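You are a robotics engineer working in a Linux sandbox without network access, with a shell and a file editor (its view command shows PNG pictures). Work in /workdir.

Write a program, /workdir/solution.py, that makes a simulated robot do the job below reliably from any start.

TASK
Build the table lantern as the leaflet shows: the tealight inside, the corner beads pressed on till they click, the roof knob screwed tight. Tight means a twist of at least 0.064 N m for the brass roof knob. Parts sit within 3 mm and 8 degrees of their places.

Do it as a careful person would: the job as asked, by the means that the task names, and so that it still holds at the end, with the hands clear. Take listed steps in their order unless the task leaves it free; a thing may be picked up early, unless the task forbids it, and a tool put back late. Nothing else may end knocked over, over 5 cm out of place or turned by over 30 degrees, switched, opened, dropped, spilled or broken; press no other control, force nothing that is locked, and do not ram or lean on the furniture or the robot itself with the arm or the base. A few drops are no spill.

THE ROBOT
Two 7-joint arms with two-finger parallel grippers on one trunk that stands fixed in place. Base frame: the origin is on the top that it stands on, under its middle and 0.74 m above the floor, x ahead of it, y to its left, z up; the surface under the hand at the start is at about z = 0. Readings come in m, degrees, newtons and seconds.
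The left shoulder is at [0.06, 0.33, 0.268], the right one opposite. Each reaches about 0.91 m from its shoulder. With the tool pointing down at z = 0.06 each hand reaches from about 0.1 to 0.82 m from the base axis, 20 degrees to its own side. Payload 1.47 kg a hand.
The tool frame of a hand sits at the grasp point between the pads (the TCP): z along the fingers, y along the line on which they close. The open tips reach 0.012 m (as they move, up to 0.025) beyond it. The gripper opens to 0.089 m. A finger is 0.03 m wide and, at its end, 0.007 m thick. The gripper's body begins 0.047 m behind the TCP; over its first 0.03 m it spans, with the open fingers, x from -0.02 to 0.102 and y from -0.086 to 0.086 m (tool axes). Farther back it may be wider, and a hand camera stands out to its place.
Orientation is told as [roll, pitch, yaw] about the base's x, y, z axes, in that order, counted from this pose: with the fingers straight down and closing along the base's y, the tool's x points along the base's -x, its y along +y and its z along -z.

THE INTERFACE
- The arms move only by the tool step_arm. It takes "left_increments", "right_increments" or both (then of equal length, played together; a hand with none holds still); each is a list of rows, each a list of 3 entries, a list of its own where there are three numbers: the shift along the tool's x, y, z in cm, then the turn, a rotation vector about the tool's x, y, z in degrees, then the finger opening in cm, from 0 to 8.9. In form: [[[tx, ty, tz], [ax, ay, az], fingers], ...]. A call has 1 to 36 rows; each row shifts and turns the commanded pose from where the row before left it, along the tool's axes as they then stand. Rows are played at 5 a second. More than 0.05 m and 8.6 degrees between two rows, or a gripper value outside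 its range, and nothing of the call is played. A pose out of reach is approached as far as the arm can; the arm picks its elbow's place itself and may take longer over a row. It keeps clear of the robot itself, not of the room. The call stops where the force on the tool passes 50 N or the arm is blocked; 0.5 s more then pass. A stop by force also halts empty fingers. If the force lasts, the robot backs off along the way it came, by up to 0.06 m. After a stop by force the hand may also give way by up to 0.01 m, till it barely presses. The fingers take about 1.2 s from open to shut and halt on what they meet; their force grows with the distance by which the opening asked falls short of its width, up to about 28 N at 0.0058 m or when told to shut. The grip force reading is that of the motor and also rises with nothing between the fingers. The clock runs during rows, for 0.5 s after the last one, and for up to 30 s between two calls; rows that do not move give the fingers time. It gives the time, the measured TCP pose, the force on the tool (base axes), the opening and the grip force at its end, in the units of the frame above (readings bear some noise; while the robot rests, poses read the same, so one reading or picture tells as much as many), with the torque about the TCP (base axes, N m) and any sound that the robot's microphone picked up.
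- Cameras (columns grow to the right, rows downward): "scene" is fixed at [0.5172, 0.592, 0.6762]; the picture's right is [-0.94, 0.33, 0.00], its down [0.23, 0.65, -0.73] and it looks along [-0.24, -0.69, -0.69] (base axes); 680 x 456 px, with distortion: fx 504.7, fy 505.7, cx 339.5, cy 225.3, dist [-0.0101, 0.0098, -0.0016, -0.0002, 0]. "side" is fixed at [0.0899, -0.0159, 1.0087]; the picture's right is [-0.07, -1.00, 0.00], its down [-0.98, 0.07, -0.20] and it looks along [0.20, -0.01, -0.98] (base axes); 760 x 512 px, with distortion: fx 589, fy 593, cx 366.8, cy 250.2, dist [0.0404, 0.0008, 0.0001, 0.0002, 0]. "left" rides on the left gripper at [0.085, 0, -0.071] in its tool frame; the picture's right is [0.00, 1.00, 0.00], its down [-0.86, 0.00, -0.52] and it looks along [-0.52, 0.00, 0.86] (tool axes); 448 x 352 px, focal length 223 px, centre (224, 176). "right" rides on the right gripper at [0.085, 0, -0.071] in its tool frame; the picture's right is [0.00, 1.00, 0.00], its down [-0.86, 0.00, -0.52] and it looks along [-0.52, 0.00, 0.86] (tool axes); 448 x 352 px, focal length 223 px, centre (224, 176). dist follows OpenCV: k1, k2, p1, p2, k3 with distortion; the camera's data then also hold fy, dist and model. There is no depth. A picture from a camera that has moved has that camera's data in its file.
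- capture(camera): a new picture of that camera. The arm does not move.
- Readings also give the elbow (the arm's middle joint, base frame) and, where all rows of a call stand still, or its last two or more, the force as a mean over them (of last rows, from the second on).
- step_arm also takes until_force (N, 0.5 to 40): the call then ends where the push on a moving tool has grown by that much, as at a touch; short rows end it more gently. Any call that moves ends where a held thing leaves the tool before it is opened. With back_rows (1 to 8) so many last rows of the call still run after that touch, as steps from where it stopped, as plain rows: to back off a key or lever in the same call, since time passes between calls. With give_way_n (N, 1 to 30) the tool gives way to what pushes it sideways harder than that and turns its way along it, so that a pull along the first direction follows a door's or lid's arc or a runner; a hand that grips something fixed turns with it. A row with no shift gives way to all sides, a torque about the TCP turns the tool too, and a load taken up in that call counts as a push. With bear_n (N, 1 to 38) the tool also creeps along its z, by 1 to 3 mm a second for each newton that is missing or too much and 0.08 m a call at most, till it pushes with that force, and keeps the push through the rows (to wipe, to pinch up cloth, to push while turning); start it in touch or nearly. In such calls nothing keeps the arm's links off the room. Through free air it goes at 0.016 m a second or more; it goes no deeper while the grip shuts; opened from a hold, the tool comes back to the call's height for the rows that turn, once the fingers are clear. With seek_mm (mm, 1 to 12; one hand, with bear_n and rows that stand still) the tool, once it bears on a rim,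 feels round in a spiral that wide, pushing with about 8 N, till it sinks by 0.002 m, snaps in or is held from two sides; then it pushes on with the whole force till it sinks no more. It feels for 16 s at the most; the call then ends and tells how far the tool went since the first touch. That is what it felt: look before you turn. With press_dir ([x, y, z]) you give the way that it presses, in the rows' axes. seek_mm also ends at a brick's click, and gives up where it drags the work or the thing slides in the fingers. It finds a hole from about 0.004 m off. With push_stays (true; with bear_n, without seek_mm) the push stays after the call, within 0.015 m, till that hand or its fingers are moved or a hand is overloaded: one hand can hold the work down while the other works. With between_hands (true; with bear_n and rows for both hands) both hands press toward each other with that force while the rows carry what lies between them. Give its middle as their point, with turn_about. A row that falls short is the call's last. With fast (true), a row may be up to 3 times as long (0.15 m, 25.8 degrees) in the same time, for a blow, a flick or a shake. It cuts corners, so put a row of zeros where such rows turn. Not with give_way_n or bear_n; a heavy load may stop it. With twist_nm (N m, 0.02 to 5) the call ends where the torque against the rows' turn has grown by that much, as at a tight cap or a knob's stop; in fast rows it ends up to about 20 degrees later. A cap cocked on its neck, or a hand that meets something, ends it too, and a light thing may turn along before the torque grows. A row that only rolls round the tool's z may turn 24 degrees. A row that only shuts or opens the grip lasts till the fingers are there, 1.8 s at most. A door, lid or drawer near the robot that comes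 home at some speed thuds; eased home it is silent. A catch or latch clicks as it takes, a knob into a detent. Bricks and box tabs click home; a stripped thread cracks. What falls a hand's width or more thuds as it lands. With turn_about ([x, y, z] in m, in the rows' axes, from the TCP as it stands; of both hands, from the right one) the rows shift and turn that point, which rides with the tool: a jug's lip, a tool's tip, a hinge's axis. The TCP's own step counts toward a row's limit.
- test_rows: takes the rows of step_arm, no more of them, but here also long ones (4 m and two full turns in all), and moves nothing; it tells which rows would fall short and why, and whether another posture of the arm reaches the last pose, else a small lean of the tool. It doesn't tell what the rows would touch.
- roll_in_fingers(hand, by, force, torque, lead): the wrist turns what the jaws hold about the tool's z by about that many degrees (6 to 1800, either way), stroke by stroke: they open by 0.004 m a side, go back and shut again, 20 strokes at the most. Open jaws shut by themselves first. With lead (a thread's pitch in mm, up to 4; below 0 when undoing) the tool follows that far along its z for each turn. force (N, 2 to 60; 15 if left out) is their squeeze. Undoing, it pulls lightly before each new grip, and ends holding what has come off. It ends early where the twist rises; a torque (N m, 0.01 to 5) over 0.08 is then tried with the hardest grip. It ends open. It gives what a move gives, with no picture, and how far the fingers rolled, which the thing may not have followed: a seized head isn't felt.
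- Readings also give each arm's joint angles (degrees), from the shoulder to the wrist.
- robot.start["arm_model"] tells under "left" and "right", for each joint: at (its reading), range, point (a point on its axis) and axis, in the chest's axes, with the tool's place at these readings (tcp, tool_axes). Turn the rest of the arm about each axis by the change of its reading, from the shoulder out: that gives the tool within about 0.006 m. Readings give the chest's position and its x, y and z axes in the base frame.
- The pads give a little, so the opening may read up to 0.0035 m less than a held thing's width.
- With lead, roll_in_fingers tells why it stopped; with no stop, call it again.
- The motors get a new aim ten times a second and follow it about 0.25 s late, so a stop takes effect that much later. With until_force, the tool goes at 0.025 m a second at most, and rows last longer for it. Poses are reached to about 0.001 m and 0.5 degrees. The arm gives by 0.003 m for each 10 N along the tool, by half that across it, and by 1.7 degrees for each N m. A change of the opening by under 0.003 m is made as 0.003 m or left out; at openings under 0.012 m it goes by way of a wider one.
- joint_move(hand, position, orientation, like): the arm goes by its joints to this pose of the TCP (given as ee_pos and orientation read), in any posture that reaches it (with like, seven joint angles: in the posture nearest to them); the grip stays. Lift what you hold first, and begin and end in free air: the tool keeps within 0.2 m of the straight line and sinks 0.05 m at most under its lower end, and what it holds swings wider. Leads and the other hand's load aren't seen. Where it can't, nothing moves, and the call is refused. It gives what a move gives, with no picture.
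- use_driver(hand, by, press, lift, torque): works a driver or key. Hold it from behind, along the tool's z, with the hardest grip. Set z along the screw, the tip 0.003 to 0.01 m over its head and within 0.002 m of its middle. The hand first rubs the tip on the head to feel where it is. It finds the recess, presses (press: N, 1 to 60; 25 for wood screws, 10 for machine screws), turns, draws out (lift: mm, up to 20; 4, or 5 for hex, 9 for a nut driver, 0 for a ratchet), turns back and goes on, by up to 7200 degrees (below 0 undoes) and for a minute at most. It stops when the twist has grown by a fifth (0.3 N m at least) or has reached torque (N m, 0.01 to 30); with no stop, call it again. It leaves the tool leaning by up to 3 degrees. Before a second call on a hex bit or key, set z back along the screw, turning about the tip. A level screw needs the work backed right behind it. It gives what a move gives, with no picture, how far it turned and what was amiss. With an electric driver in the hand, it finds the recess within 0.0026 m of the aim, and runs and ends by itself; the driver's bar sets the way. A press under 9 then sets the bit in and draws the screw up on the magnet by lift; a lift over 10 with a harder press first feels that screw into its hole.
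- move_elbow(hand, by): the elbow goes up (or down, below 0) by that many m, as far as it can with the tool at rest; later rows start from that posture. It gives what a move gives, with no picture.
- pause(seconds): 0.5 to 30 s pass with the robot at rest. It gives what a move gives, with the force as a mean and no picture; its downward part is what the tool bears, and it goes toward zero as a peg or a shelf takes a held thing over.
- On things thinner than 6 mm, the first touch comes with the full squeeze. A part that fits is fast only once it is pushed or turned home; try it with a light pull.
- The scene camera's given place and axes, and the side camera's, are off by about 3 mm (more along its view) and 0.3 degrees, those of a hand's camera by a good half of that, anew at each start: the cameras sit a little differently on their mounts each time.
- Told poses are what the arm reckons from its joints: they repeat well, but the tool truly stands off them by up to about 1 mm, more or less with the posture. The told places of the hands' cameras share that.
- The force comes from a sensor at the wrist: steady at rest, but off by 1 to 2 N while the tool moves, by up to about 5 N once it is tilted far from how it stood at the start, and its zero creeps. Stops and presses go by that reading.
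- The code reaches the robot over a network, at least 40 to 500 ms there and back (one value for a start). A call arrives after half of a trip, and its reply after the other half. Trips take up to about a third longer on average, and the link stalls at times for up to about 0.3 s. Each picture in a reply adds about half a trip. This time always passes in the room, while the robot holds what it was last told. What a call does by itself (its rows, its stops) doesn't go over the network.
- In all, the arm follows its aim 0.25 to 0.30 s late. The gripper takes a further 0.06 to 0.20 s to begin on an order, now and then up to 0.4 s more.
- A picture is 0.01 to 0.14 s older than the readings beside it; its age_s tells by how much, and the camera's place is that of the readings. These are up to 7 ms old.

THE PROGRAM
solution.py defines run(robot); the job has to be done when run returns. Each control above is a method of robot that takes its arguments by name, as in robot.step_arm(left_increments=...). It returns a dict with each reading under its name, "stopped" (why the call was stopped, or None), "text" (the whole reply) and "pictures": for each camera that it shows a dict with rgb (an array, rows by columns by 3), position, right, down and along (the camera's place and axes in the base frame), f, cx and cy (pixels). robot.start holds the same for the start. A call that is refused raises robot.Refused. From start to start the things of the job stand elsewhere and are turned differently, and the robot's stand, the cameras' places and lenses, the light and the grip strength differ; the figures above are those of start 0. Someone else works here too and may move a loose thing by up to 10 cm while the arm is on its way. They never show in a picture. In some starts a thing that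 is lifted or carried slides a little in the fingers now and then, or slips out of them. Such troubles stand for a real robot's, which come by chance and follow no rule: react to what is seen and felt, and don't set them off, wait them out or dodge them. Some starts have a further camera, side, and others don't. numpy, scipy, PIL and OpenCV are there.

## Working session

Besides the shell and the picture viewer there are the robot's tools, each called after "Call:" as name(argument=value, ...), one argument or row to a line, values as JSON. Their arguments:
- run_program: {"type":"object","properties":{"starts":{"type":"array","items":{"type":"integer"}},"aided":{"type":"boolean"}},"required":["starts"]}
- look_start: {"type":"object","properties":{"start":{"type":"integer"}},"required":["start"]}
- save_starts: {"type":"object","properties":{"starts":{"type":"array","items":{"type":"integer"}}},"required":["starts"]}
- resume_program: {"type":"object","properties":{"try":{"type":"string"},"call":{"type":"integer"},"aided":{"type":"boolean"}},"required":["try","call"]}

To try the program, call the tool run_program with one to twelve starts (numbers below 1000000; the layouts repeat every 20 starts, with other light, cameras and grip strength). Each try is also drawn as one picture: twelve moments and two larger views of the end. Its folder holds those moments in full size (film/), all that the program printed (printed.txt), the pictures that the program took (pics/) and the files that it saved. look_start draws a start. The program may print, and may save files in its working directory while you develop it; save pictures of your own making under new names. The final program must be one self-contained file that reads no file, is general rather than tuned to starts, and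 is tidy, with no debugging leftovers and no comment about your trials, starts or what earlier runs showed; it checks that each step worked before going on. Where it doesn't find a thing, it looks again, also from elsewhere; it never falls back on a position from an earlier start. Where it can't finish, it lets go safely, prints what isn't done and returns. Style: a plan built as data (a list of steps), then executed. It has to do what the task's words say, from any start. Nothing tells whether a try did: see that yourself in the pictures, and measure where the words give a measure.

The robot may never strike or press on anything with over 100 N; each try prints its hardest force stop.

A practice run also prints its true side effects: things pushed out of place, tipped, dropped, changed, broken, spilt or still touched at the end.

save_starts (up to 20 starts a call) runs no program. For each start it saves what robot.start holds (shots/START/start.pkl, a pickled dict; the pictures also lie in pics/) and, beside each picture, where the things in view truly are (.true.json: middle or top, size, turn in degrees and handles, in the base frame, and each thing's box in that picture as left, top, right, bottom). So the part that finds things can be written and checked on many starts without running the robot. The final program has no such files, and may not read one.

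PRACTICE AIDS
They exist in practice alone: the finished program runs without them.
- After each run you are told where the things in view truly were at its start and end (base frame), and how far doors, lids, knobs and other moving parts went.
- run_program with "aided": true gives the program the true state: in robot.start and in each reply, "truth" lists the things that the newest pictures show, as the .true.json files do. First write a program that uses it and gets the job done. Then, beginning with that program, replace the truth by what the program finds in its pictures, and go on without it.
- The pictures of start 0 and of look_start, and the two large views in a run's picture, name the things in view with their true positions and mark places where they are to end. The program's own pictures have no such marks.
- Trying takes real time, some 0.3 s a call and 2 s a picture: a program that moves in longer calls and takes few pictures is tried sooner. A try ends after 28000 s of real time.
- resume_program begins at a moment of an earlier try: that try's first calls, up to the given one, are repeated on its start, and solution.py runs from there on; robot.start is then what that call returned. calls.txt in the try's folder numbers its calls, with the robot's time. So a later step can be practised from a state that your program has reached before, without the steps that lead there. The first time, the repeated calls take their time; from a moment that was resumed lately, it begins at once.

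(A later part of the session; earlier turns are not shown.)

```bash
cd /workdir && cat src/c_view.py src/d_parts.py
```

```text
# ---------------------------------------------------------------- measuring by edges

# An edge sample is a point, its direction with the thing's inside to the left, and a tint:
# the mix of red, green and blue in which the inside is the brighter. A mix that sums to 0 is a hue, in light or shade.
ANY, REDDER, YELLOWER, WHITER = (0, 0, 0), (1, 0, 0), (0, 0, -1), (.5, 0, .5)
BRASSY, COPPERY, LESS_GREEN = (1, 0, -1), (1, -1, 0), (2, -3, 1)


def line(a, b, tint, step=3.0):
    a, b = vec(*a), vec(*b)
    count = max(2, int(norm(b - a) / step))
    points = a + (np.arange(count)[:, None] + .5) / count * (b - a)
    return np.stack(np.broadcast_arrays(points, (b - a) / norm(b - a), vec(*tint)), 1)


def ring(middle, radius, tint, count=24, axes=np.eye(3)):
    angles = np.arange(count) * 2 * np.pi / count
    out = np.stack([np.cos(angles), np.sin(angles), 0 * angles], 1)
    return np.stack(np.broadcast_arrays(vec(*middle) + radius * out @ axes.T,
                                        np.cross(UP, out) @ axes.T, vec(*tint)), 1)


def square(half, z, tint, trim=1.0, step=3.0):
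    return around(line((half, trim - half, z), (half, half - trim, z), tint, step))


def hole(edges):
    return edges * vec(1, -1, 1)[:, None]


def flanks(eye, x, y, radius, zs, tint, step=4.0):
    """The two sides of an upright cylinder as the eye sees it."""
    across = rz(heading(eye - (x, y, 0)))[:, 1] * radius
    low, high = vec(x, y, zs[0]), vec(x, y, zs[1])
    return np.concatenate([line(low + across, high + across, tint, step),
                           line(high - across, low - across, tint, step)])


def drum(eye, radius, height, tint):
    """The outline of an upright cylinder as the eye sees it."""
    top, foot = ring((0, 0, height), radius, tint, 40), ring((0, 0, 0), radius, tint, 40)
    return np.where(foot[:, :1] @ eye[:, None] > radius ** 2, foot, top)


def outline(eye, block, tint, step=3.0):
    """The edges of a box that stand out against what lies behind it."""
    middle, half, edges = block[0, 0], block[0, 4], []
    for k in range(3):
        along, first, second = np.roll(np.eye(3), -k, 0)
        for a, b in ((first, second), (second, -first), (-first, -second), (-second, first)):
            corner = middle + (a + b) * half
            facing = [(eye - corner) @ side > 0 for side in (a, b)]
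            if facing[0] != facing[1]:
                reach = along * (half - 1) * (1 if facing[0] else -1)
                edges.append(line(corner - reach, corner + reach, tint, step))
    return np.concatenate(edges)


def ball(eye, middle, radius, tint):
    """The outline of a ball as the eye sees it."""
    toward = (eye - middle) / norm(eye - middle)
    across = rz(heading(toward))[:, 1]
    return ring(middle, radius * (1 + .5 * (radius / norm(eye - middle)) ** 2), tint, 28,
                np.stack([across, np.cross(toward, across), toward], 1))


# Hue, saturation and brightness, once the table's felt has set the white balance.
COLOURS = {"felt": ((72, 160), (.1, .34), (50, 225)),
           "wood": ((28, 70), (.07, .78), (135, 999)),
           "white": ((-60, 300), (0, .22), (160, 999)),
           "copper": ((14, 33), (.5, 1), (70, 999)),
           "brass": ((30, 58), (.45, 1), (50, 999)),
           "red": ((-20, 14), (.55, 1), (50, 999)),
           "yellow": ((37, 62), (.44, 1), (90, 999)),
           "green": ((72, 150), (.35, 1), (45, 200)),
           "blue": ((200, 250), (.25, 1), (45, 999)),
           "any": ((-60, 300), (0, 1), (0, 9999))}
FELT = vec(128, 150, 123)
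TABLE = lattice(np.arange(-40, 720, 4), np.arange(-680, 440, 4), 0)


def bits_of(colours):
    return sum(1 << list(COLOURS).index(name) for name in colours.split())


class View:
    """A picture of a hand's camera."""

    def __init__(self, hand, picture):
        self.hand = hand
        self.image = picture["rgb"].astype(np.float32)
        u, _, v = np.linalg.svd(np.array([picture["right"], picture["down"], picture["along"]]).T)
        self.told = Pose(1000 * np.array(picture["position"]), u @ v)
        self.focal, self.middle = picture["f"], vec(picture["cx"] - .5, picture["cy"] - .5)
        self.tool = hand.pose
        self.fingers = placed(fingers(hand.width), hand.pose)

    def colours(self):
        """For each pixel one bit per colour; no bit on the border and on the gripper."""
        image = cv2.GaussianBlur(self.image, (3, 3), .6) + 1
        shown = np.zeros(image.shape[:2], np.uint8)
        shown[1:-18, 1:-1] = 1
        for block in self.fingers:
            cv2.fillConvexPoly(shown, cv2.convexHull(np.int32(self.pixels(corners(block)) + .5)), 0)
        spots = self.spots(TABLE)
        table = np.vstack([image[spots][shown[spots] > 0], FELT])
        greenness = table[:, 1] / table[:, 0]
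        felt = np.median(table[greenness >= np.percentile(greenness, 60)], 0)
        hsv = cv2.cvtColor(np.float32(image * FELT / felt), cv2.COLOR_RGB2HSV)
        hsv[..., 0] = (hsv[..., 0] + 60) % 360 - 60
        bits = sum(((hsv >= np.transpose(limits)[0]) & (hsv <= np.transpose(limits)[1])).all(2) << bit
                   for bit, limits in enumerate(COLOURS.values()))
        return np.where(bits & 1, bits_of("felt any"), bits) * shown

    @property
    def camera(self):
        return self.told.nudged(self.hand.mount)

    def pixels(self, points, camera=None):
        seen = (camera or self.camera).inverse().at(points)
        return self.middle + self.focal * seen[..., :2] / np.maximum(seen[..., 2:], 1)

    def spots(self, points):
        """The rows and columns of the pixels nearest to the points."""
        pixels = np.clip(self.pixels(points) + .5, 0, vec(*self.image.shape[1::-1]) - 1).astype(int)
        return pixels[..., 1], pixels[..., 0]

    def shows(self, points, colours):
        """Which points the picture shows in one of the colours, and which it shows at all."""
        bits = self.colours[self.spots(points)]
        return bits & bits_of(colours) > 0, bits > 0

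    def sees(self, points, blinds=None):
        """Which points are in the picture and not behind the fingers or the blinds."""
        pixels = self.pixels(points)
        inside = ((pixels > 3) & (pixels < vec(*self.image.shape[1::-1]) - (4, 18))).all(1)
        solid = self.fingers if blinds is None else np.concatenate([self.fingers, blinds])
        return inside & ~hidden(points, self.camera.p, solid)

    def match(self, edges, reach):
        """For each sample the nearest strong edge: its pixel, its normal and its strength."""
        pixels = self.pixels(edges[:, 0])
        along = self.pixels(edges[:, 0] + .1 * edges[:, 1]) - pixels
        along /= np.linalg.norm(along, axis=1)[:, None] + 1e-12
        out = along[:, ::-1] * (-1, 1)
        steps = np.arange(-reach - 1, reach + 1.01, .25)
        grid = (pixels[:, None, None] + steps[:, None, None] * out[:, None, None]
                + vec(-.8, 0, .8)[:, None] * along[:, None, None]).reshape(len(edges), -1, 2)
        profile = cv2.remap(self.image, grid.astype(np.float32), None, cv2.INTER_CUBIC,
                            borderMode=cv2.BORDER_REPLICATE).reshape(len(edges), -1, 3, 3).mean(2)
        hue, tint, steps = profile / (profile.sum(2, keepdims=True) + 30), edges[:, 2], steps[3:-3]
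        fall = profile[:, :-6] - profile[:, 6:]
        right_hue = np.einsum("psc,pc->ps", hue[:, :-6] - hue[:, 6:], tint) + ~tint.any(1)[:, None]
        right_hue = np.clip(15 * cv2.dilate(right_hue, np.ones((1, 7))) - .2, 0, 1)
        strength = np.where(tint.sum(1)[:, None], np.einsum("psc,pc->ps", fall, tint),
                            .7 * np.linalg.norm(fall, axis=2) * right_hue)
        before, here, after = strength[:, :-2], strength[:, 1:-1], strength[:, 2:]
        peaks = np.where((here >= before) & (here > after), here, 0)
        best = np.arange(len(edges)), np.argmax(peaks * np.exp(-.5 * (steps[1:-1] / reach) ** 2), 1)
        bend = np.minimum(before[best] - 2 * here[best] + after[best], -1e-6)
        offset = steps[1:-1][best[1]] + np.clip((before[best] - after[best]) / bend / 8, -.25, .25)
        return pixels + offset[:, None] * out, out, peaks[best]

    def agreement(self, edges):
        """How clearly the picture has edges right at the samples, from 0 to 1."""
        edges = edges[self.sees(edges[:, 0])]
        return np.sqrt(np.minimum(self.match(edges, 2)[2] / 40, 1)).mean() if len(edges) else 0


def fit(edges_for, pose, views, spread, reaches=(4, 3, 2, 1.5), blinds=None, mount_spread=0):
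    """Lays a thing's edges on the pictures.

    Gives its pose and the share of its visible edges that are where they belong. With a
    mount_spread it also learns how the camera sits on the hand.
    """
    spread = np.r_[spread, mount_spread * vec(1, 1, 1, .1, .1, .1), .3]
    free = np.flatnonzero(spread)
    hand, x, share = views[0].hand, np.zeros(13), 0.0
    mount = hand.mount
    for reach in reaches:
        now, matches, visible = pose.nudged(x[:6]), [], 0
        for view in views:
            edges = edges_for(now.inverse().at(view.camera.p))
            edges = edges[view.sees(now.at(edges[:, 0]), blinds)]
            visible += len(edges)
            if len(edges):
                pixels, out, strength = view.match(placed(edges, now), reach)
                found = strength > 8
                matches.append((view, edges[found], pixels[found], out[found]))
        if sum(len(match[1]) for match in matches) < 8:
            return pose, 0.0

        def misses(x):
            at = pose.nudged(x[:6])
            return np.concatenate([
                ((view.pixels(at.at(edges[:, 0]), view.told.nudged(mount + x[6:12])) - pixels) * out).sum(1)
                + x[12] for view, edges, pixels, out in matches])

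        for _ in range(3):
            miss = misses(x)
            slope = np.stack([(misses(x + 1e-3 * np.eye(13)[k]) - miss) / 1e-3 for k in free], 1)
            weight = 2 / (1 + (4 * miss / reach) ** 2) ** 1.5
            prior = 1 / spread[free] ** 2
            x[free] -= np.linalg.solve(slope.T @ (slope * weight[:, None]) + np.diag(prior),
                                       slope.T @ (weight * miss) + prior * x[free])
        hand.mount = mount + x[6:12]
        share = (abs(misses(x)) < .7).sum() / visible
    return pose.nudged(x[:6]), share


# ---------------------------------------------------------------- the parts

# A part's frame lies in the middle of its underside, with z up.
ROD, ROD_TOP, BASE_TOP, BEAD_HEIGHT = 50.0, 132.0, 18.0, 15.0
CORNERS = [(ROD, ROD), (-ROD, ROD), (-ROD, -ROD), (ROD, -ROD)]


@dataclass(frozen=True)
class Grip:
    """Where the finger tips go, the width that they meet there, how far the part can slide before it falls,
    and the turns about z that will do."""
    tips: tuple
    width: float
    opening: float
    play: float
    turns: tuple = (0,)


@dataclass(eq=False)
class Kind:
    """A sort of part. A sign is points, colours and whether the points show them; the first sign lies on the part."""
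    name: str
    solid: np.ndarray
    edges: Callable
    signs: list
    grip: Grip = None
    symmetry: float = 0    # the least turn that leaves it the same; 0 for a round part
    rest: float = 0        # how high it stands when it is laid out
    turns: range = range(1)    # the turns at which it is looked for
    stances: tuple = ((0, 0, 0),)   # turns that only a close look tells apart
    lean: float = .3       # how far it may lean where it stands
    swing: float = 2       # how much of a swing between the pads a picture can tell
    sunk: float = -1       # how deep it stands in its rack
    vivid: bool = False    # its tint stands out against anything, not just against the felt

    def edges_in_rack(self, eye):
        edges = self.edges(eye)
        return edges[edges[:, 0, 2] > self.sunk]


def slab(half, zs):
    return box((-half, half), (-half, half), zs)


def on_ring(radius, z, count=16):
    return ring((0, 0, z), radius, ANY, count)[:, 0]


def on_disc(radius, z):
    return np.vstack([on_ring(radius, z, 8), on_ring(radius / 2, z, 4)])


def on_square(half, z, step=20):
    return square(half, z, ANY, 0, step)[:, 0]


def base_edges(eye):
    recess = placed(hole(square(10.8, BASE_TOP, REDDER, 2.5)), upright(ROD, ROD))
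    rods = [flanks(eye, x, y, 2, (30, ROD_TOP - 6), YELLOWER) for x, y in CORNERS]
    return np.concatenate([square(69, BASE_TOP, REDDER, 7), around(recess),
                           hole(ring((0, 0, BASE_TOP), 23.4, REDDER, 36))] + rods)


def post_edges(eye):
    """A post's grooves face -x and -y."""
    z = 100
    plain = line((10, -9, z), (10, 9, z), ANY, 1.5)
    grooved = np.concatenate([line((-10, a, z), (-10, b, z), ANY, 1.2) for a, b in ((9, 3), (-3, -9))]
                             + [line((-9, 2, z), (-7, 2, z), ANY, .7), line((-7, -2, z), (-9, -2, z), ANY, .7),
                                line((-6, 1, z), (-6, -1, z), ANY, .7)])
    sides = outline(eye, POST.solid, ANY, 6)
    return np.concatenate([around(np.concatenate([plain, grooved]), 2), hole(ring((0, 0, z), 2.4, REDDER, 16)),
                           sides[sides[:, 0, 2] < z - .1]])


def frame_edges(eye):
    return np.concatenate([square(64, 9, REDDER, 6), hole(square(40, 9, REDDER, 4)),
                           around(hole(ring((ROD, ROD, 9), 2.5, REDDER, 12)))])


def roof_edges(eye):
    eave = [line((47, -34, 7.3), (47, 34, 7.3), COPPERY), line((46, 36, 7.3), (36, 46, 7.3), COPPERY, 2)]
    return np.concatenate([around(np.concatenate(eave)), ring((0, 0, 50), 12, ANY)])


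def panel(colour, tint):
    def border(x, z):
        return np.vstack([lattice((-x, x), 0, np.linspace(20, 85, 6)), lattice(np.linspace(-30, 30, 6), 0, z)])

    def edges(eye):
        """Seen edge on, only its corners tell where it is, so they count eight times."""
        side = np.copysign(43.5, eye[0])
        every = np.concatenate([outline(eye, pane, tint, 10), line((side, -.5, 95), (side, .5, 95), ANY)])
        return np.repeat(every, np.where(every[:, 1, 1], 8, 1), 0)

    pane = box((-43.5, 43.5), (-1.5, 1.5), (0, 95))
    return Kind(colour + " panel", pane, edges, [(border(38, 85), colour, True), (border(52, 105), colour, False)],
                Grip((0, 0, 71), 3, 30, 20), symmetry=180, rest=4, turns=range(0, 180, 6),
                stances=((0, 0, 0), (4, 0, 0), (-4, 0, 0)), lean=2, sunk=12, vivid=True)


BASE = Kind("base", np.concatenate([slab(69, (0, BASE_TOP)), around(box((48, 52), (48, 52), (0, ROD_TOP)))]),
            base_edges,
            [(lattice((-62, -20, 20, 62), (-62, -20, 20, 62), BASE_TOP), "wood white", True),
             (on_square(77, 14), "felt", True)], symmetry=90, turns=range(0, 90, 5))
DISH = Kind("dish", column(22.5, (0, 14)), lambda eye: drum(eye, 22.5, 14, BRASSY),
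            [(on_disc(17, 10), "brass wood white", True), (on_ring(20, 12), "brass", True),
             (on_ring(29, 7), "felt", True)], Grip((0, 0, 6.5), 45, 62, 7), swing=.3)
TEALIGHT = Kind("tealight", column(19, (0, 17)), lambda eye: drum(eye, 19, 17, WHITER),
                [(on_disc(15, 17), "white", True), (on_ring(26, 10), "felt", True)], Grip((0, 0, 11.5), 38, 56, 5), swing=.3)
POST = Kind("post", slab(10, (0, 100)), post_edges,
            [(lattice((-5, 5), (-5, 5), (25, 50, 75, 96)), "wood brass", True),
             (on_square(16, 100, 8), "wood brass", False)],
            Grip((0, 0, 73), 20, 36, 22, (0, 90, 180, 270)), symmetry=360, rest=12,
            stances=tuple(lattice(0, 0, np.arange(0, 360, 22.5))))
RED, YELLOW = panel("red", (1, -1, 0)), panel("yellow", (0, 1, -1))
GREEN, BLUE = panel("green", (-.5, 1, -.5)), panel("blue", (-.5, -.5, 1))
FRAME = Kind("frame", around(box((40, 64), (-40, 64), (0, 9))), frame_edges,
             [(np.vstack([on_square(46, 9, 30), on_square(58, 9)]), "wood white", True),
              (lattice((-25, 0, 25), (-25, 0, 25), 9), "wood white", False), (on_square(72, 9), "wood white", False)],
             Grip((52, 0, 1.5), 24, 44, 7, (90, 270)), symmetry=90, rest=14, turns=range(0, 90, 5))
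BEAD = Kind("bead", column(8, (0, 15)), lambda eye: ball(eye, vec(0, 0, 7), 8.5, LESS_GREEN),
            [(on_disc(5, 7), "white wood", True), (on_ring(13, 7), "felt", True)], Grip((0, 0, 1.5), 16, 32, 6), swing=0)
ROOF = Kind("roof", np.concatenate([around(box((-47, 47), (-35, 35), (0, 10)), 2), slab(34, (10, 20)),
                                    slab(23, (20, 30)), column(12, (30, 50)), slab(2, (50, 58))]), roof_edges,
            [(np.vstack([on_square(39, 12), on_square(25, 25, 25)]), "copper", True), (on_square(55, 7), "felt", True)],
            Grip((0, 0, 37), 24, 44, 12, (0, 30, 60)), symmetry=90, turns=range(0, 90, 6))
KNOB = Kind("knob", column(9.5, (0, 17.5)), lambda eye: ball(eye, vec(0, 0, 8), 9.6, BRASSY),
            [(on_disc(6, 8), "brass", True), (on_ring(15, 8), "felt", True)], Grip((0, 0, 2), 19.5, 36, 6), swing=0)

# The posts come in a row on a dark board.
PEGS = lattice((-81, -27, 27, 81), 0, POST.rest)
BOARD = box((-104, 104), (-28.5, 28.5), (0, POST.rest))
RACK = Kind("post rack", BOARD,
            lambda eye: np.concatenate([outline(eye, BOARD, ANY, 6)]
                                       + [placed(square(10, 100, REDDER), Pose(peg)) for peg in PEGS]),
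            [(np.vstack([PEGS + z * UP for z in (20, 45, 70, 95)]), "wood brass", True),
             (lattice(np.linspace(-98, 98, 9), (-21, 21), POST.rest), "felt wood white", False),
             (np.vstack([lattice(np.linspace(-98, 98, 9), (-35, 35), 6), lattice((-111, 111), (-18, 0, 18), 6)]), "felt", True)],
            symmetry=180, turns=range(0, 180, 4))

# The leaflet leans away from its lower edge.
LEAN = Pose(R=rot((0, -60, 0)))
LEAFLET = Kind("leaflet", placed(box((0, 297), (-210, 210), (-6, 0)), LEAN),
               lambda eye: placed(outline(LEAN.inverse().at(eye), box((0, 297), (-210, 210), (-1, 0)), WHITER, 10), LEAN),
               [(LEAN.at(np.vstack([lattice(8, np.linspace(-200, 200, 21), 0), lattice((40, 80), (-200, 200), 0)])),
                 "white wood", True), (lattice(-6, np.linspace(-200, 200, 21), 0), "white wood", False),
                (LEAN.at(lattice((10, 30, 50), (-220, 220), 0)), "felt", True)], symmetry=360, turns=range(-12, 13, 2))


@dataclass(eq=False)
class Part:
    kind: Kind
    pose: Pose

    @property
    def solid(self):
        return placed(self.kind.solid, self.pose)

    def edges(self, eye):
        return placed(self.kind.edges(self.pose.inverse().at(eye)), self.pose)


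def solid_of(parts):
    return np.concatenate([np.zeros((0, 5, 3))] + [part.solid for part in parts])


def edges_of(parts, among):
    """The edges of some parts of an assembly, without those that later parts cover."""
    def edges(eye):
        each = [part.edges(eye) for part in parts]
        covers = [grown(solid_of(among[among.index(part) + 1:]), 1.5) for part in parts]
        return np.concatenate([own[~inside(own[:, 0], cover)] for own, cover in zip(each, covers)])
    return edges
```

```bash
cd /workdir && cat src/e_find.py src/f_bench.py
```

```text
# ---------------------------------------------------------------- finding by colour

CELL, RIM = 3.0, 80
GRID = lattice(np.arange(-60 - RIM * CELL, 720 + RIM * CELL, CELL),
               np.arange(-700 - RIM * CELL, 460 + RIM * CELL, CELL), 0)
GRID = GRID.reshape(-1, len(set(GRID[:, 0])), 3)
PLACES = GRID[RIM:-RIM, RIM:-RIM]


def shares(layers, points):
    """For each place on the table, the share of the points that fall on set cells of their layers."""
    rows, columns = PLACES.shape[:2]
    total = np.zeros((rows, columns), np.uint8)
    for (x, y), layer in zip(np.rint(points[:, :2] / CELL).astype(int) + RIM, layers):
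        total += layer[y:y + rows, x:x + columns]
    return total.astype(np.float32) / len(points)


def likeness(kind, views):
    """For each place the turn at which the pictures show the kind's signs best, and how well.

    Felt that any picture shows through the part speaks against it.
    """
    @functools.cache
    def seen(view, z):
        return view.colours[view.spots(GRID + (z + kind.rest) * UP)]

    @functools.cache
    def layer(view, z, colours, wanted):
        return np.uint8((seen(view, z) > 0) & ((seen(view, z) & bits_of(colours) > 0) == wanted))

    def share(view, yaw, points, colours, wanted=True):
        return shares([layer(view, round(z), colours, wanted) for z in points[:, 2]], points @ rz(yaw).T)

    body, results = kind.signs[0][0], []
    for yaw in kind.turns:
        scores = [np.prod([share(view, yaw, *sign) / np.maximum(share(view, yaw, sign[0], "any"), .8)
                           for sign in kind.signs], 0) for view in views]
        sightings = sum(share(view, yaw, body, "any") for view in views)
        see_through = np.max([share(view, yaw, body, "felt") for view in views], 0)
        results.append((np.max(scores, 0) + sum(scores) / np.maximum(sightings, 1)) / 2 * (1 - see_through))
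    return np.take(kind.turns, np.argmax(results, 0)), np.max(results, 0)


def candidates(kind, views, most):
    """The poses at which the pictures show the kind's colours best, each with its likeness."""
    yaws, scores = (a.ravel() for a in likeness(kind, views))
    places = PLACES.reshape(-1, 3) + kind.rest * UP
    for _ in range(most):
        best = scores.argmax()
        if scores[best] < .2:
            return
        distance = np.linalg.norm(places - places[best], axis=1)
        weight = np.maximum(scores - .85 * scores[best], 0) * (distance < 10)
        yield upright(*(weight @ places / weight.sum()), yaws[best]), scores[best]
        scores[distance < 22] = 0


# ---------------------------------------------------------------- what is where

TRAVEL, LOOKOUT = 260.0, 380.0
ARM_FOOT = np.concatenate([column(64, (0, 12)), column(56, (0, 330))])
FIXTURES = np.concatenate([box((-300, 900), (-900, 900), (-20, 0)), column(50, (0, 70)),
                           box((-110, 60), (-28, 28), (70, 105)), box((-120, 25), (-22, 22), (105, 500)),
                           placed(ARM_FOOT, upright(60, 330)), placed(ARM_FOOT, upright(60, -330))])
SHOULDERS = np.concatenate([placed(column(100, (0, 400)), upright(60, y)) for y in (330, -330)])


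def standing(kind, pose):
    return upright(*pose.p[:2], kind.rest, pose.yaw if kind.symmetry else 0)


class Bench:
    """The parts on the table, and the lantern with what is built into it, in its own frame."""

    def __init__(self):
        self.views, self.loose, self.lantern = [], [], None
        self.built = [Part(BASE, Pose())]

    def solid(self, without=None):
        lantern = [placed(solid_of(self.built), self.lantern)] if self.lantern else []
        return np.concatenate([FIXTURES, solid_of([part for part in self.loose if part is not without])] + lantern)

    def find(self, kind, views, count=1, enough=.3):
        """The likeliest parts of a kind in the pictures, apart from the things that are known."""
        known, found = grown(self.solid()[1:], 3), []
        for pose, likeness in candidates(kind, views, count + 10):
            if not inside(pose.at([(0, 0, 5)]), known).any() and len(found) < count + 3:
                pose, share = max((fit(kind.edges_in_rack, pose.nudged((0, 0, 0, *turn)), [view],
                                       (4, 4, 0, kind.lean, 0, 5)) for view in views for turn in kind.stances),
                                  key=lambda result: result[1])
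                found.append((likeness * share, Part(kind, standing(kind, pose))))
        found.sort(key=lambda result: -result[0])
        return [part for score, part in found[:count] if score > enough]

    def cluttered(self, points):
        """Which points no survey picture shows against bare felt."""
        return ~np.any([view.shows(points, "felt")[0] for view in self.views], 0)

    def free_spots(self):
        """Places on the bare felt, the roomiest first."""
        spots = lattice(np.arange(160, 480, 20), np.arange(-520, 280, 20), 0)
        known, room = self.solid()[1:], np.zeros(len(spots))
        for radius in range(10, 100, 10):
            points = (spots[:, None] + on_ring(radius, 3)).reshape(-1, 3)
            free = ~(self.cluttered(points) | inside(points, grown(known, 5))).reshape(len(spots), -1).any(1)
            room[free & (room == radius - 10)] = radius
        return [(spots[k], room[k]) for k in np.argsort(-room, kind="stable")]


# ---------------------------------------------------------------- choosing grips

TILTS = (0, -10, -20, -30, 15, 30, 40)


def twins(kind, pose):
    """The poses in which a part looks the same as in this one."""
    return [pose @ upright(0, 0, 0, turn) for turn in range(0, 360, kind.symmetry or 30)]


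def holds(kind, tilts):
    """The poses of the tool, in a part's frame, in which it can hold the part."""
    grip = kind.grip
    for tilt in tilts:
        aside = -8 * np.sign(tilt)
        rise = (16 - abs(aside)) * np.sin(np.radians(abs(tilt)))
        lean = Pose(R=rot((0, tilt, 0))) @ Pose((-aside, 0, -tip_reach(grip.width)))
        for twin in twins(kind, Pose()):
            for turn in grip.turns:
                yield twin @ tool_down(*grip.tips, turn).shifted(rise * UP) @ lean


def tilt_of(pose):
    return np.degrees(np.arccos(min(1, -pose.R[2, 2])))


def room_for(tool, solid, obstacles):
    """The gap between a solid that rides on the tool and the obstacles that rise beside it."""
    solid = placed(solid, tool)
    near = np.linalg.norm((obstacles[:, 0] - tool.p)[:, :2], axis=1) < 230 + np.linalg.norm(obstacles[:, 4], axis=1)
    return gap(solid, obstacles[near & (heights(obstacles)[1] > heights(solid)[0].min() + 3)])


def effort(hand, tool, opening, obstacles):
    """How awkward it is to come down from the height of travel to a pose; infinite if it can't be done."""
    margin = min(hand.margin(tool), hand.margin(tool.at_height(TRAVEL)))
    wrist = hand.wrist(tool)
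    if margin < 0 or abs(wrist) > 152 or any(tool.near(pose, 25, 8) for pose in hand.barred):
        return np.inf
    room = room_for(tool, gripper(opening), np.concatenate([obstacles, SHOULDERS]))
    if room < 2.5:
        return np.inf
    return (.015 * max(0, 50 - margin) ** 2 + .4 * max(0, 14 - room) ** 2
            + .2 * max(0, abs(wrist) - 120) + .02 * abs(wrist - hand.joints[6]))


def best_seating(hand, kind, hold, seat, obstacles):
    """The least effort with which a hand can bring a part to its seat, and the tool's pose there."""
    return min(((effort(hand, twin @ hold, kind.grip.opening, obstacles), twin @ hold) for twin in twins(kind, seat)),
               key=lambda option: option[0])


def pick_options(bench, hands, part, tilts):
    """Effort, hand and hold for each way to pick a part up, the easiest first."""
    obstacles, opening, options = bench.solid(without=part), part.kind.grip.opening, []
    hull = np.concatenate([corners(block) for block in grown(gripper(opening), 4)])
    for rank, hand in enumerate(hands):
        for hold in holds(part.kind, tilts):
            tool = part.pose @ hold
            cost = effort(hand, tool, opening, obstacles)
            if cost < np.inf:
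                points = tool.at(hull)
                clutter = bench.cluttered(points[points[:, 2] < 200]).sum()
                options.append((cost + .5 * clutter + 1.5 * tilt_of(tool) + 12 * rank, hand, hold))
    return sorted(options, key=lambda option: option[0])


def best_carry(bench, hands, part, seat, tilts):
    """Effort, hand and hold with which a part best goes straight to its seat, or None."""
    obstacles, least, best = bench.solid(without=part), np.inf, None
    for cost, hand, hold in pick_options(bench, hands, part, tilts)[:40]:
        if cost < least:
            cost += best_seating(hand, part.kind, hold, seat, obstacles)[0]
            if cost < least:
                least, best = cost, (cost, hand, hold)
    return best
```

```bash
cd /workdir && cat src/g_job.py
```

```text
# ---------------------------------------------------------------- the work

HOVER, GENTLY, GUARD = 100.0, 4.0, 6.0
SURVEY = {"left": (130, -100), "right": (-20, -250, -480)}
NUDGES = ((0, 0), (0, 0), (.9, 0), (-.9, 0), (0, .9), (0, -.9), (0, 0))
TIGHT = .064


class Job:
    """The robot at the bench. One hand works while the other waits at its side."""

    def __init__(self, robot):
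        self.hands = [Hand(robot, side) for side in ("right", "left")]
        self.bench = Bench()
        self.held = None    # the part between the fingers, in the tool's frame

    @property
    def hand(self):
        return self.hands[0]

    # ------------------------------------------------ moving

    def go(self, *way, **options):
        stopped = self.hand.move(*way, **options)
        if stopped or (way and not self.hand.pose.near(way[-1], 4, 2)):
            raise Trouble(stopped or "the arm fell short")

    def route(self, goal):
        """The way up, across at a safe height and round the shoulder to a pose over the goal."""
        hand, obstacles = self.hand, self.bench.solid()
        load = np.concatenate([gripper(hand.grip), solid_of([self.held] if self.held else [])])
        start, end = (pose.at_height(max(pose.p[2], TRAVEL)) for pose in (hand.aim, goal))
        a, b = (hand.polar(pose, hand.wrist(pose)) for pose in (start, end))
        bearing = np.clip((a[1] + b[1]) / 2, -50, 50)
        middle = [hand.from_polar(min((a[0] + b[0]) / 2, 380), bearing, max(a[2], b[2]), c[3] + bearing - c[1], *c[4:])
                  for c in (a, (a + b) / 2, b)]
        ways = [[start, end]] * int(abs(a[1] - b[1]) < 40) + [[start, middle[1], end], [start, middle[0], middle[2], end]]
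        return max(ways, key=lambda way: min([20] + [room_for(pose, load, obstacles)
                                                     for pose in hand.path(way) if pose.p[2] >= TRAVEL - 1]))

    def reaches(self, goal):
        """Asks the robot whether the hand can get to a pose; if not, it is left out of all plans."""
        if not self.hand.reaches(self.route(goal) + [goal]):
            self.hand.barred.append(goal)
        return goal not in self.hand.barred

    def travel(self, goal, grip=None):
        """Goes to a pose, and down to it with care."""
        hand, grip = self.hand, None if self.held else grip
        if not hand.aim.at_height(0).near(goal.at_height(0), 15, 10):
            start, *way = self.route(goal)
            self.go(start)
            self.go(*way, grip=grip)
            if hand.elbow[2] < 400 and hand.margin(way[-1]) > 60:
                hand.do("move_elbow", by=.3)
                self.go(way[-1])
        self.go(goal, grip=grip, **({"until_force": GUARD} if goal.p[2] < hand.aim.p[2] - 1 else {}))

    def park(self):
        self.travel(tool_down(140, 640 * self.hand.sign, LOOKOUT, 160 * self.hand.sign))

    def use(self, hand):
        if hand is not self.hand:
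            self.park()
            self.hands.reverse()

    # ------------------------------------------------ looking

    def survey(self, variant=0):
        """Pictures of the whole table; each variant is taken from other places."""
        x, turn = ((320, 0), (230, 30), (400, -30))[variant % 3]
        views = []
        for hand in list(self.hands):
            self.use(hand)
            for y in SURVEY[hand.side]:
                self.travel(tool_down(x, y, LOOKOUT, (90 + turn) * hand.sign), OPEN)
                views.append(hand.look())
        self.bench.views = views
        return views

    def look_over(self, place):
        """Pictures of a place from high above, from two sides."""
        hand = self.hand
        out = place - hand.shoulder
        for wrist in (-60, 60):
            yaw = heading(out) + hand.sign * (wrist + 180)
            self.travel(hand.from_polar(np.clip(norm(out[:2]), 220, 560), heading(out), 40, yaw, 0, 0, 0), OPEN)
            yield hand.look()

    def search(self, kind, last_seen=None):
        """Looks for a part round where it was last seen, then all over the table."""
        if last_seen is not None:
            for part in self.bench.find(kind, list(self.look_over(last_seen)), enough=.45):
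                return part
        for variant in (1, 2, 0):
            for part in self.bench.find(kind, self.survey(variant)):
                return part
        raise GiveUp(f"the {kind.name} is nowhere to be seen")

    def measure(self, part, view, doubt):
        """Puts a loose part's pose right from a close picture."""
        kind, shifts = part.kind, (0, -doubt, doubt) if doubt > 2 else (0,)
        guesses = [part.pose.nudged((x, y, 0, *turn)) for x in shifts for y in shifts for turn in kind.stances]
        blinds = self.bench.solid(without=part)[1:]
        pose, share = max((fit(kind.edges_in_rack, guess, [view], (3, 3, .2, kind.lean, .3, 4), (5, 3, 2, 1.5), blinds)
                           for guess in guesses), key=lambda result: result[1])
        if share < .5:
            raise Missing(part)
        part.pose = upright(*pose.p[:2], part.pose.p[2], pose.yaw if kind.symmetry else 0)

    def measure_lantern(self, views, mount_spread=0):
        bench = self.bench
        edges = edges_of([part for part in bench.built if part.kind in (BASE, POST, FRAME)], bench.built)
        blinds = grown(bench.solid()[1:], -.6)
        if self.held:
            blinds = np.concatenate([blinds, grown(placed(self.held.solid, self.hand.pose), 1)])
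        guess = standing(BASE, bench.lantern)
        pose, share = max((fit(edges, guess, views, (3, 3, .6, .15, .15, 2), reaches, blinds, mount_spread)
                           for reaches in ((4, 3, 2, 1.5), (12, 8, 5, 3, 2, 1.5))), key=lambda result: result[1])
        if share < .5:
            raise Missing(bench.built[0])
        bench.lantern = pose

    def measure_held(self, view):
        """Finds how the part lies between the pads, where it may have slid down or swung since it was taken."""
        kind, pads = self.held.kind, upright(*view.tool.at((0, 0, PAD)), view.tool.yaw)
        part = Part(kind, pads.inverse() @ view.tool @ self.taken)

        def edges(eye):
            return part.edges(eye) * vec(1, 1, kind.vivid)[:, None]

        spread = vec(.6, .4, 2, .2 * kind.swing, kind.swing, .25 * kind.swing)
        pads = fit(edges, pads, [view], spread * (0, 1, 0, 1, 0, 1), (2.5, 1.5))[0]
        samples = edges(pads.inverse().at(view.camera.p))
        slips = [vec(0, 0, -slide, 0, swing, 0) for slide in range(-1, int(kind.grip.play) + 1)
                 for swing in np.unique(np.linspace(-3.5, 3.5, 15) * kind.swing)]
        slip = max(slips, key=lambda slip: view.agreement(placed(samples, pads.nudged(slip))) - .003 * abs(slip).sum())
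        pose, share = fit(edges, pads.nudged(slip), [view], spread, (2.5, 2, 1.5))
        if share > .4:
            self.held.pose = view.tool.inverse() @ pose @ part.pose

    def calibrate(self):
        """Learns how the hand's camera is mounted by looking at the lantern from all round."""
        hand, middle = self.hand, self.bench.lantern.p
        low = heights(solid_of(self.bench.built))[1].max() + 45
        poses = [tool_down(*middle[:2], height, heading(middle - hand.shoulder) + hand.sign * (wrist + 180))
                 for wrist, height in ((-135, TRAVEL), (-45, low), (45, TRAVEL), (135, low))]
        if hand.calibrated or min(hand.margin(pose) for pose in poses) < 0:
            return
        views = []
        for pose in poses:
            self.travel(pose, grip=OPEN)
            views.append(hand.look())
        self.measure_lantern(views, mount_spread=1.7)
        hand.calibrated = True

    # ------------------------------------------------ handling

    def choose(self, step, parts):
        """Puts the hand to work that best fetches one of the parts; gives that part and the hold on it."""
        bench, seat = self.bench, self.bench.lantern @ step.seat
        for _ in range(40):
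            options = [(*carry, part) for part in parts if (carry := best_carry(bench, self.hands, part, seat, step.tilts))]
            direct = bool(options)
            options = options or [(*option, part) for part in parts
                                  for option in pick_options(bench, self.hands, part, TILTS)]
            if not options:
                break
            _, hand, hold, part = min(options, key=lambda option: option[0])
            self.use(hand)
            if self.reaches(part.pose @ hold) and (
                    not direct or self.reaches(best_seating(hand, step.kind, hold, seat, bench.solid(without=part))[1])):
                return part, hold
        raise GiveUp(f"the {step.kind.name} is out of reach")

    def take(self, step):
        """Picks up a part for the step."""
        bench, kind = self.bench, step.kind
        if not any(part.kind is kind for part in bench.loose):
            bench.loose.append(self.search(kind))
        parts = [part for part in bench.loose if part.kind is kind]
        for _ in range(3):
            part, hold = self.choose(step, parts)
            self.calibrate()
            parts, planned = [part], part.pose @ hold
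            self.travel(planned.shifted(HOVER * UP), kind.grip.opening)
            self.measure(part, self.hand.look(), doubt=4)
            if planned.near(part.pose @ hold, 12, 8):
                break
        hand = self.hand
        self.travel((part.pose @ hold).shifted(HOVER * UP))
        self.go(part.pose @ hold, until_force=GENTLY)
        self.measure(part, hand.look(), doubt=0)
        if not hand.pose.near(part.pose @ hold, 1.5, 1.5):
            self.go(part.pose @ hold, until_force=GENTLY)
        self.go(grip=0)
        if abs(hand.width - kind.grip.width) > 2:
            raise Missing(part)
        self.held = Part(kind, hand.pose.inverse() @ part.pose)
        bench.loose.remove(part)
        self.go(hand.aim.shifted(25 * UP), until_force=20)

    def let_go(self):
        self.go(grip=self.held.kind.grip.opening)
        self.held = None
        self.go(self.hand.aim.shifted(45 * UP), until_force=GUARD)

    def lower(self, goal, force=GENTLY):
        """Lowers the held part till it touches; gives how far it then is above where the goal puts it."""
        self.hand.move(goal.shifted(-4 * UP), until_force=force, shift=4.5)
        if abs(self.hand.width - self.held.kind.grip.width) > 2:
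            raise Trouble(f"the {self.held.kind.name} has left the fingers")
        return self.hand.pose.p[2] - goal.p[2]

    def seating(self, seat):
        """The tool's pose that brings the held part to a seat, or None."""
        cost, goal = best_seating(self.hand, self.held.kind, self.held.pose.inverse(), seat, self.bench.solid())
        return goal if cost < np.inf else None

    def put_aside(self, step):
        """Stands the held part on the felt where it can be taken up again for its step."""
        bench, kind, options = self.bench, self.held.kind, []
        radius = np.linalg.norm(corners(kind.solid[0])[:, :2], axis=1).max()
        for spot, room in bench.free_spots()[:150:3]:
            there = Part(kind, upright(*spot[:2], 0, (self.hand.pose @ self.held.pose).yaw))
            cost, goal = best_seating(self.hand, kind, self.held.pose.inverse(), there.pose, bench.solid())
            if room > radius + 10 and cost < 30 and len(options) < 5 and self.reaches(goal):
                carry = best_carry(bench, self.hands, there, bench.lantern @ step.seat, step.tilts)
                options += [(cost + carry[0], goal)] if carry else []
        if not options:
            raise GiveUp(f"there is no room to put the {kind.name} down")
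        goal = min(options, key=lambda option: option[0])[1]
        spot = goal @ self.held.pose
        self.travel(goal.shifted(30 * UP))
        self.measure_held(self.hand.look())
        goal = spot @ self.held.pose.inverse()
        self.travel(goal.shifted(15 * UP))
        self.lower(goal)
        bench.loose.append(Part(kind, spot))
        self.let_go()

    def fetch(self, step):
        """Gets the step's part into a hand that can fit it, by way of the table if need be."""
        for _ in range(4):
            if not self.held:
                self.take(step)
            while (goal := self.seating(self.bench.lantern @ step.seat)) and tilt_of(goal) < max(np.abs(step.tilts)) + 8:
                if self.reaches(goal):
                    return goal
            self.put_aside(step)
        raise Trouble(f"found no grip on the {step.kind.name} that gets it to its place")

    def line_up(self, step, goal):
        """Hovers over the seat and measures it and the held part; gives the tool's pose that seats the part."""
        bench, above = self.bench, (step.entry - step.seat.p[2] + 22) * UP
        hosts = [part for part in bench.built if part.kind is step.host and norm((part.pose.p - step.seat.p)[:2]) < 60]
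        for _ in range(3):
            self.travel(goal.shifted(above))
            view, planned = self.hand.look(), goal @ self.held.pose
            self.measure_held(view)
            self.measure_lantern([view])
            where = bench.lantern
            if hosts:
                blinds = np.concatenate([grown(bench.solid()[1:], -.6), grown(placed(self.held.solid, view.tool), 1)])
                pose, share = fit(edges_of(hosts, bench.built), where, [view], (.6, .6, .1, 0, 0, .5), (3, 2, 1.5), blinds)
                where = pose if share > .5 else where
            seat = where @ step.seat
            turn = wrap(seat.yaw - planned.yaw, step.kind.symmetry) if step.kind.symmetry else 0
            goal, before = upright(*seat.p, planned.yaw + turn) @ self.held.pose.inverse(), goal
            if effort(self.hand, goal, step.kind.grip.opening, bench.solid()) == np.inf:
                raise Trouble(f"the {step.kind.name} has to be turned or taken anew")
            if goal.near(before, 4, 2):
                break
        return goal

    def insert(self, step, goal):
        """Lowers the held part into its seat; where it lands on a rim, lifts it and tries again."""
        depth = step.entry - step.seat.p[2]
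        for nudge in NUDGES:
            goal = self.line_up(step, goal).shifted(rz(self.hand.pose.yaw) @ (*nudge, 0))
            self.go(goal.shifted((depth + 5) * UP), until_force=GUARD)
            left = self.lower(goal)
            if 2 < left < depth - 3:
                left = self.lower(goal, 2 * GENTLY)
            if left <= step.slack:
                return
            self.go(goal.shifted((depth + 22) * UP), until_force=20)
        raise Trouble(f"the {step.kind.name} does not go in")

    def press(self, part):
        """Presses a bead with the shut fingers until it clicks, with a fresh start where it jams."""
        hand = self.hand
        for nudge in NUDGES[1:5]:
            top = self.bench.lantern.at(part.pose.p + BEAD_HEIGHT * UP)
            goal = tool_down(*(top + (*nudge, tip_reach(0))), hand.aim.yaw)
            self.travel(goal.shifted(25 * UP), grip=0)
            hand.move(goal.shifted(-3 * UP), until_force=GENTLY, shift=4.5)
            if hand.pose.p[2] < goal.p[2] - 2:
                self.bench.built.remove(part)
                raise Missing(Part(BEAD, self.bench.lantern @ part.pose))
            for force in (12, 20, 29, 38):
                hand.move(rest=8, bear_n=force, give_way_n=2)
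                if "snap" in hand.heard or (force > 12 and hand.pose.p[2] > goal.p[2] + 3):
                    break
            hand.move(rest=3, bear_n=1, give_way_n=2)
            hand.move(hand.aim.shifted(30 * UP))
            if "snap" in hand.heard:
                return
            self.measure_lantern([hand.look()])
        raise Trouble("the bead did not click")

    def tighten(self):
        """Turns the knob on in small steps while bearing on it; gives the twist that it then takes."""
        hand = self.hand
        hand.move(grip=KNOB.grip.opening)
        idle = np.mean([hand.move(rest=4) or hand.twist for _ in range(3)])
        hand.move(grip=0)
        twists = [0]
        while len(twists) < 14 and min(twists[-2:]) < 1.45 * TIGHT:
            hand.move(hand.aim.nudged((0, 0, 0, 0, 0, 2.5)), rest=4, bear_n=8)
            twists.append(hand.twist - idle)
        hand.move(grip=KNOB.grip.opening)
        return np.mean(twists[-2:])

    # ------------------------------------------------ the steps

    def take_stock(self, step):
        """Finds the base and the laid-out parts."""
        bench = self.bench
        for hand in self.hands:
            hand.move(hand.aim.at_height(LOOKOUT))
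        self.use(self.hands[1])
        views = self.survey()
        bench.lantern = (bench.find(BASE, views) or [self.search(BASE)])[0].pose
        bench.lantern = upright(*bench.lantern.p, wrap(bench.lantern.yaw, 90))
        for kind, count in STOCK:
            bench.loose += bench.find(kind, views, count)
        if not any(part.kind is RACK for part in bench.loose):
            bench.loose.append(self.search(RACK))
        bench.loose += [Part(POST, rack.pose @ Pose(peg)) for rack in bench.loose if rack.kind is RACK for peg in PEGS]

    def seated(self, step):
        return next((part for part in self.bench.built if part.pose is step.seat), None)

    def fit_part(self, step):
        if not self.seated(step):
            goal = self.fetch(step)
            self.hand.heard = ""
            self.insert(step, goal)
            self.bench.built.append(Part(step.kind, step.seat))
            self.let_go()

    def press_on(self, step):
        self.fit_part(step)
        if "snap" not in self.hand.heard:
            self.measure_lantern([self.hand.look()])
            self.press(self.seated(step))

    def screw_on(self, step):
        """Sets the knob on its stud and turns it until it is tight."""
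        if not self.seated(step):
            self.insert(step, self.fetch(step))
            self.bench.built.append(Part(step.kind, step.seat))
            self.held = None
        for _ in range(6):
            if self.hand.do("roll_in_fingers", by=720, force=20, torque=.08, lead=.7) and self.tighten() > 1.25 * TIGHT:
                self.hand.move(self.hand.aim.shifted(45 * UP))
                return
        raise GiveUp("the knob does not get tight")

    def stand_back(self, step):
        self.park()

    # ------------------------------------------------ when a step goes wrong

    def recover(self, trouble):
        hand, bench = self.hand, self.bench
        lost = None
        if self.held and abs(hand.width - self.held.kind.grip.width) > 2:
            lost, self.held = Part(self.held.kind, hand.pose @ self.held.pose), None
        if not self.held:
            hand.move(grip=min(hand.width + 14, OPEN))
        hand.move(hand.aim.at_height(max(hand.aim.p[2], TRAVEL)), until_force=25)
        if isinstance(trouble, Missing):
            lost = trouble.part
        if lost and lost.kind is BASE:
            before, bench.lantern = bench.lantern, None
            pose = self.search(BASE, before.p).pose
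            bench.lantern = upright(*pose.p, before.yaw + wrap(pose.yaw - before.yaw, 90))
        elif lost:
            bench.loose = [part for part in bench.loose if part is not lost]
            bench.loose.append(self.search(lost.kind, lost.pose.p))


# ---------------------------------------------------------------- the plan

@dataclass
class Step:
    """The seat is in the lantern's frame. At entry the part's underside passes the first rim that it can land on,
    and within slack of its seat it is home. The host is the sort of part that it goes into."""
    name: str
    action: Callable
    kind: Kind = None
    seat: Pose = None
    entry: float = 0
    slack: float = 2
    host: Kind = None
    tilts: tuple = TILTS


STOCK = ((LEAFLET, 1), (RACK, 1), (FRAME, 1), (ROOF, 1), (RED, 1), (GREEN, 1), (BLUE, 1), (YELLOW, 1),
         (DISH, 1), (TEALIGHT, 1), (KNOB, 1), (BEAD, 4))
SIDES = ((BLUE, 0), (GREEN, 270), (YELLOW, 180), (RED, 90))

PLAN = [
    Step("find the parts", Job.take_stock),
    Step("dish into the base", Job.fit_part, DISH, upright(0, 0, 14), entry=BASE_TOP),
    Step("tealight into the dish", Job.fit_part, TEALIGHT, upright(0, 0, 16), entry=28, slack=4, host=DISH),
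    *[Step(f"post {k + 1} onto its rod", Job.fit_part, POST, upright(*corner, 14, 90 * k), entry=ROD_TOP, slack=8)
      for k, corner in enumerate(CORNERS)],
    *[Step(f"{kind.name} between its posts", Job.fit_part, kind, upright(0, 0, 0, turn) @ upright(0, ROD, BASE_TOP),
           entry=114, slack=8, host=POST) for kind, turn in SIDES],
    Step("frame onto the rods", Job.fit_part, FRAME, upright(0, 0, 114), entry=ROD_TOP),
    *[Step(f"bead {k + 1} pressed on till it clicks", Job.press_on, BEAD, upright(*corner, 123), entry=ROD_TOP, slack=4)
      for k, corner in enumerate(CORNERS)],
    Step("roof onto the frame", Job.fit_part, ROOF, upright(0, 0, 116), entry=123, slack=2.5, host=FRAME),
    Step("knob screwed tight", Job.screw_on, KNOB, upright(0, 0, 170.3), entry=174, slack=1.5, host=ROOF, tilts=(0,)),
    Step("hands clear", Job.stand_back),
]
TRIES = 6


def run(robot):
    job = Job(robot)
    for number, step in enumerate(PLAN):
        trouble = None
        for _ in range(TRIES):
            try:
                if trouble:
                    job.recover(trouble)
                step.action(job, step)
                break
            except (Trouble, robot.Refused) as error:
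                trouble = error
                print(f"{step.name}: {error}")
                if isinstance(error, GiveUp):
                    break
        else:
            trouble = GiveUp()
        if isinstance(trouble, GiveUp):
            print("Not done: " + "; ".join(step.name for step in PLAN[number:]))
            return
    print("The lantern is built.")
```

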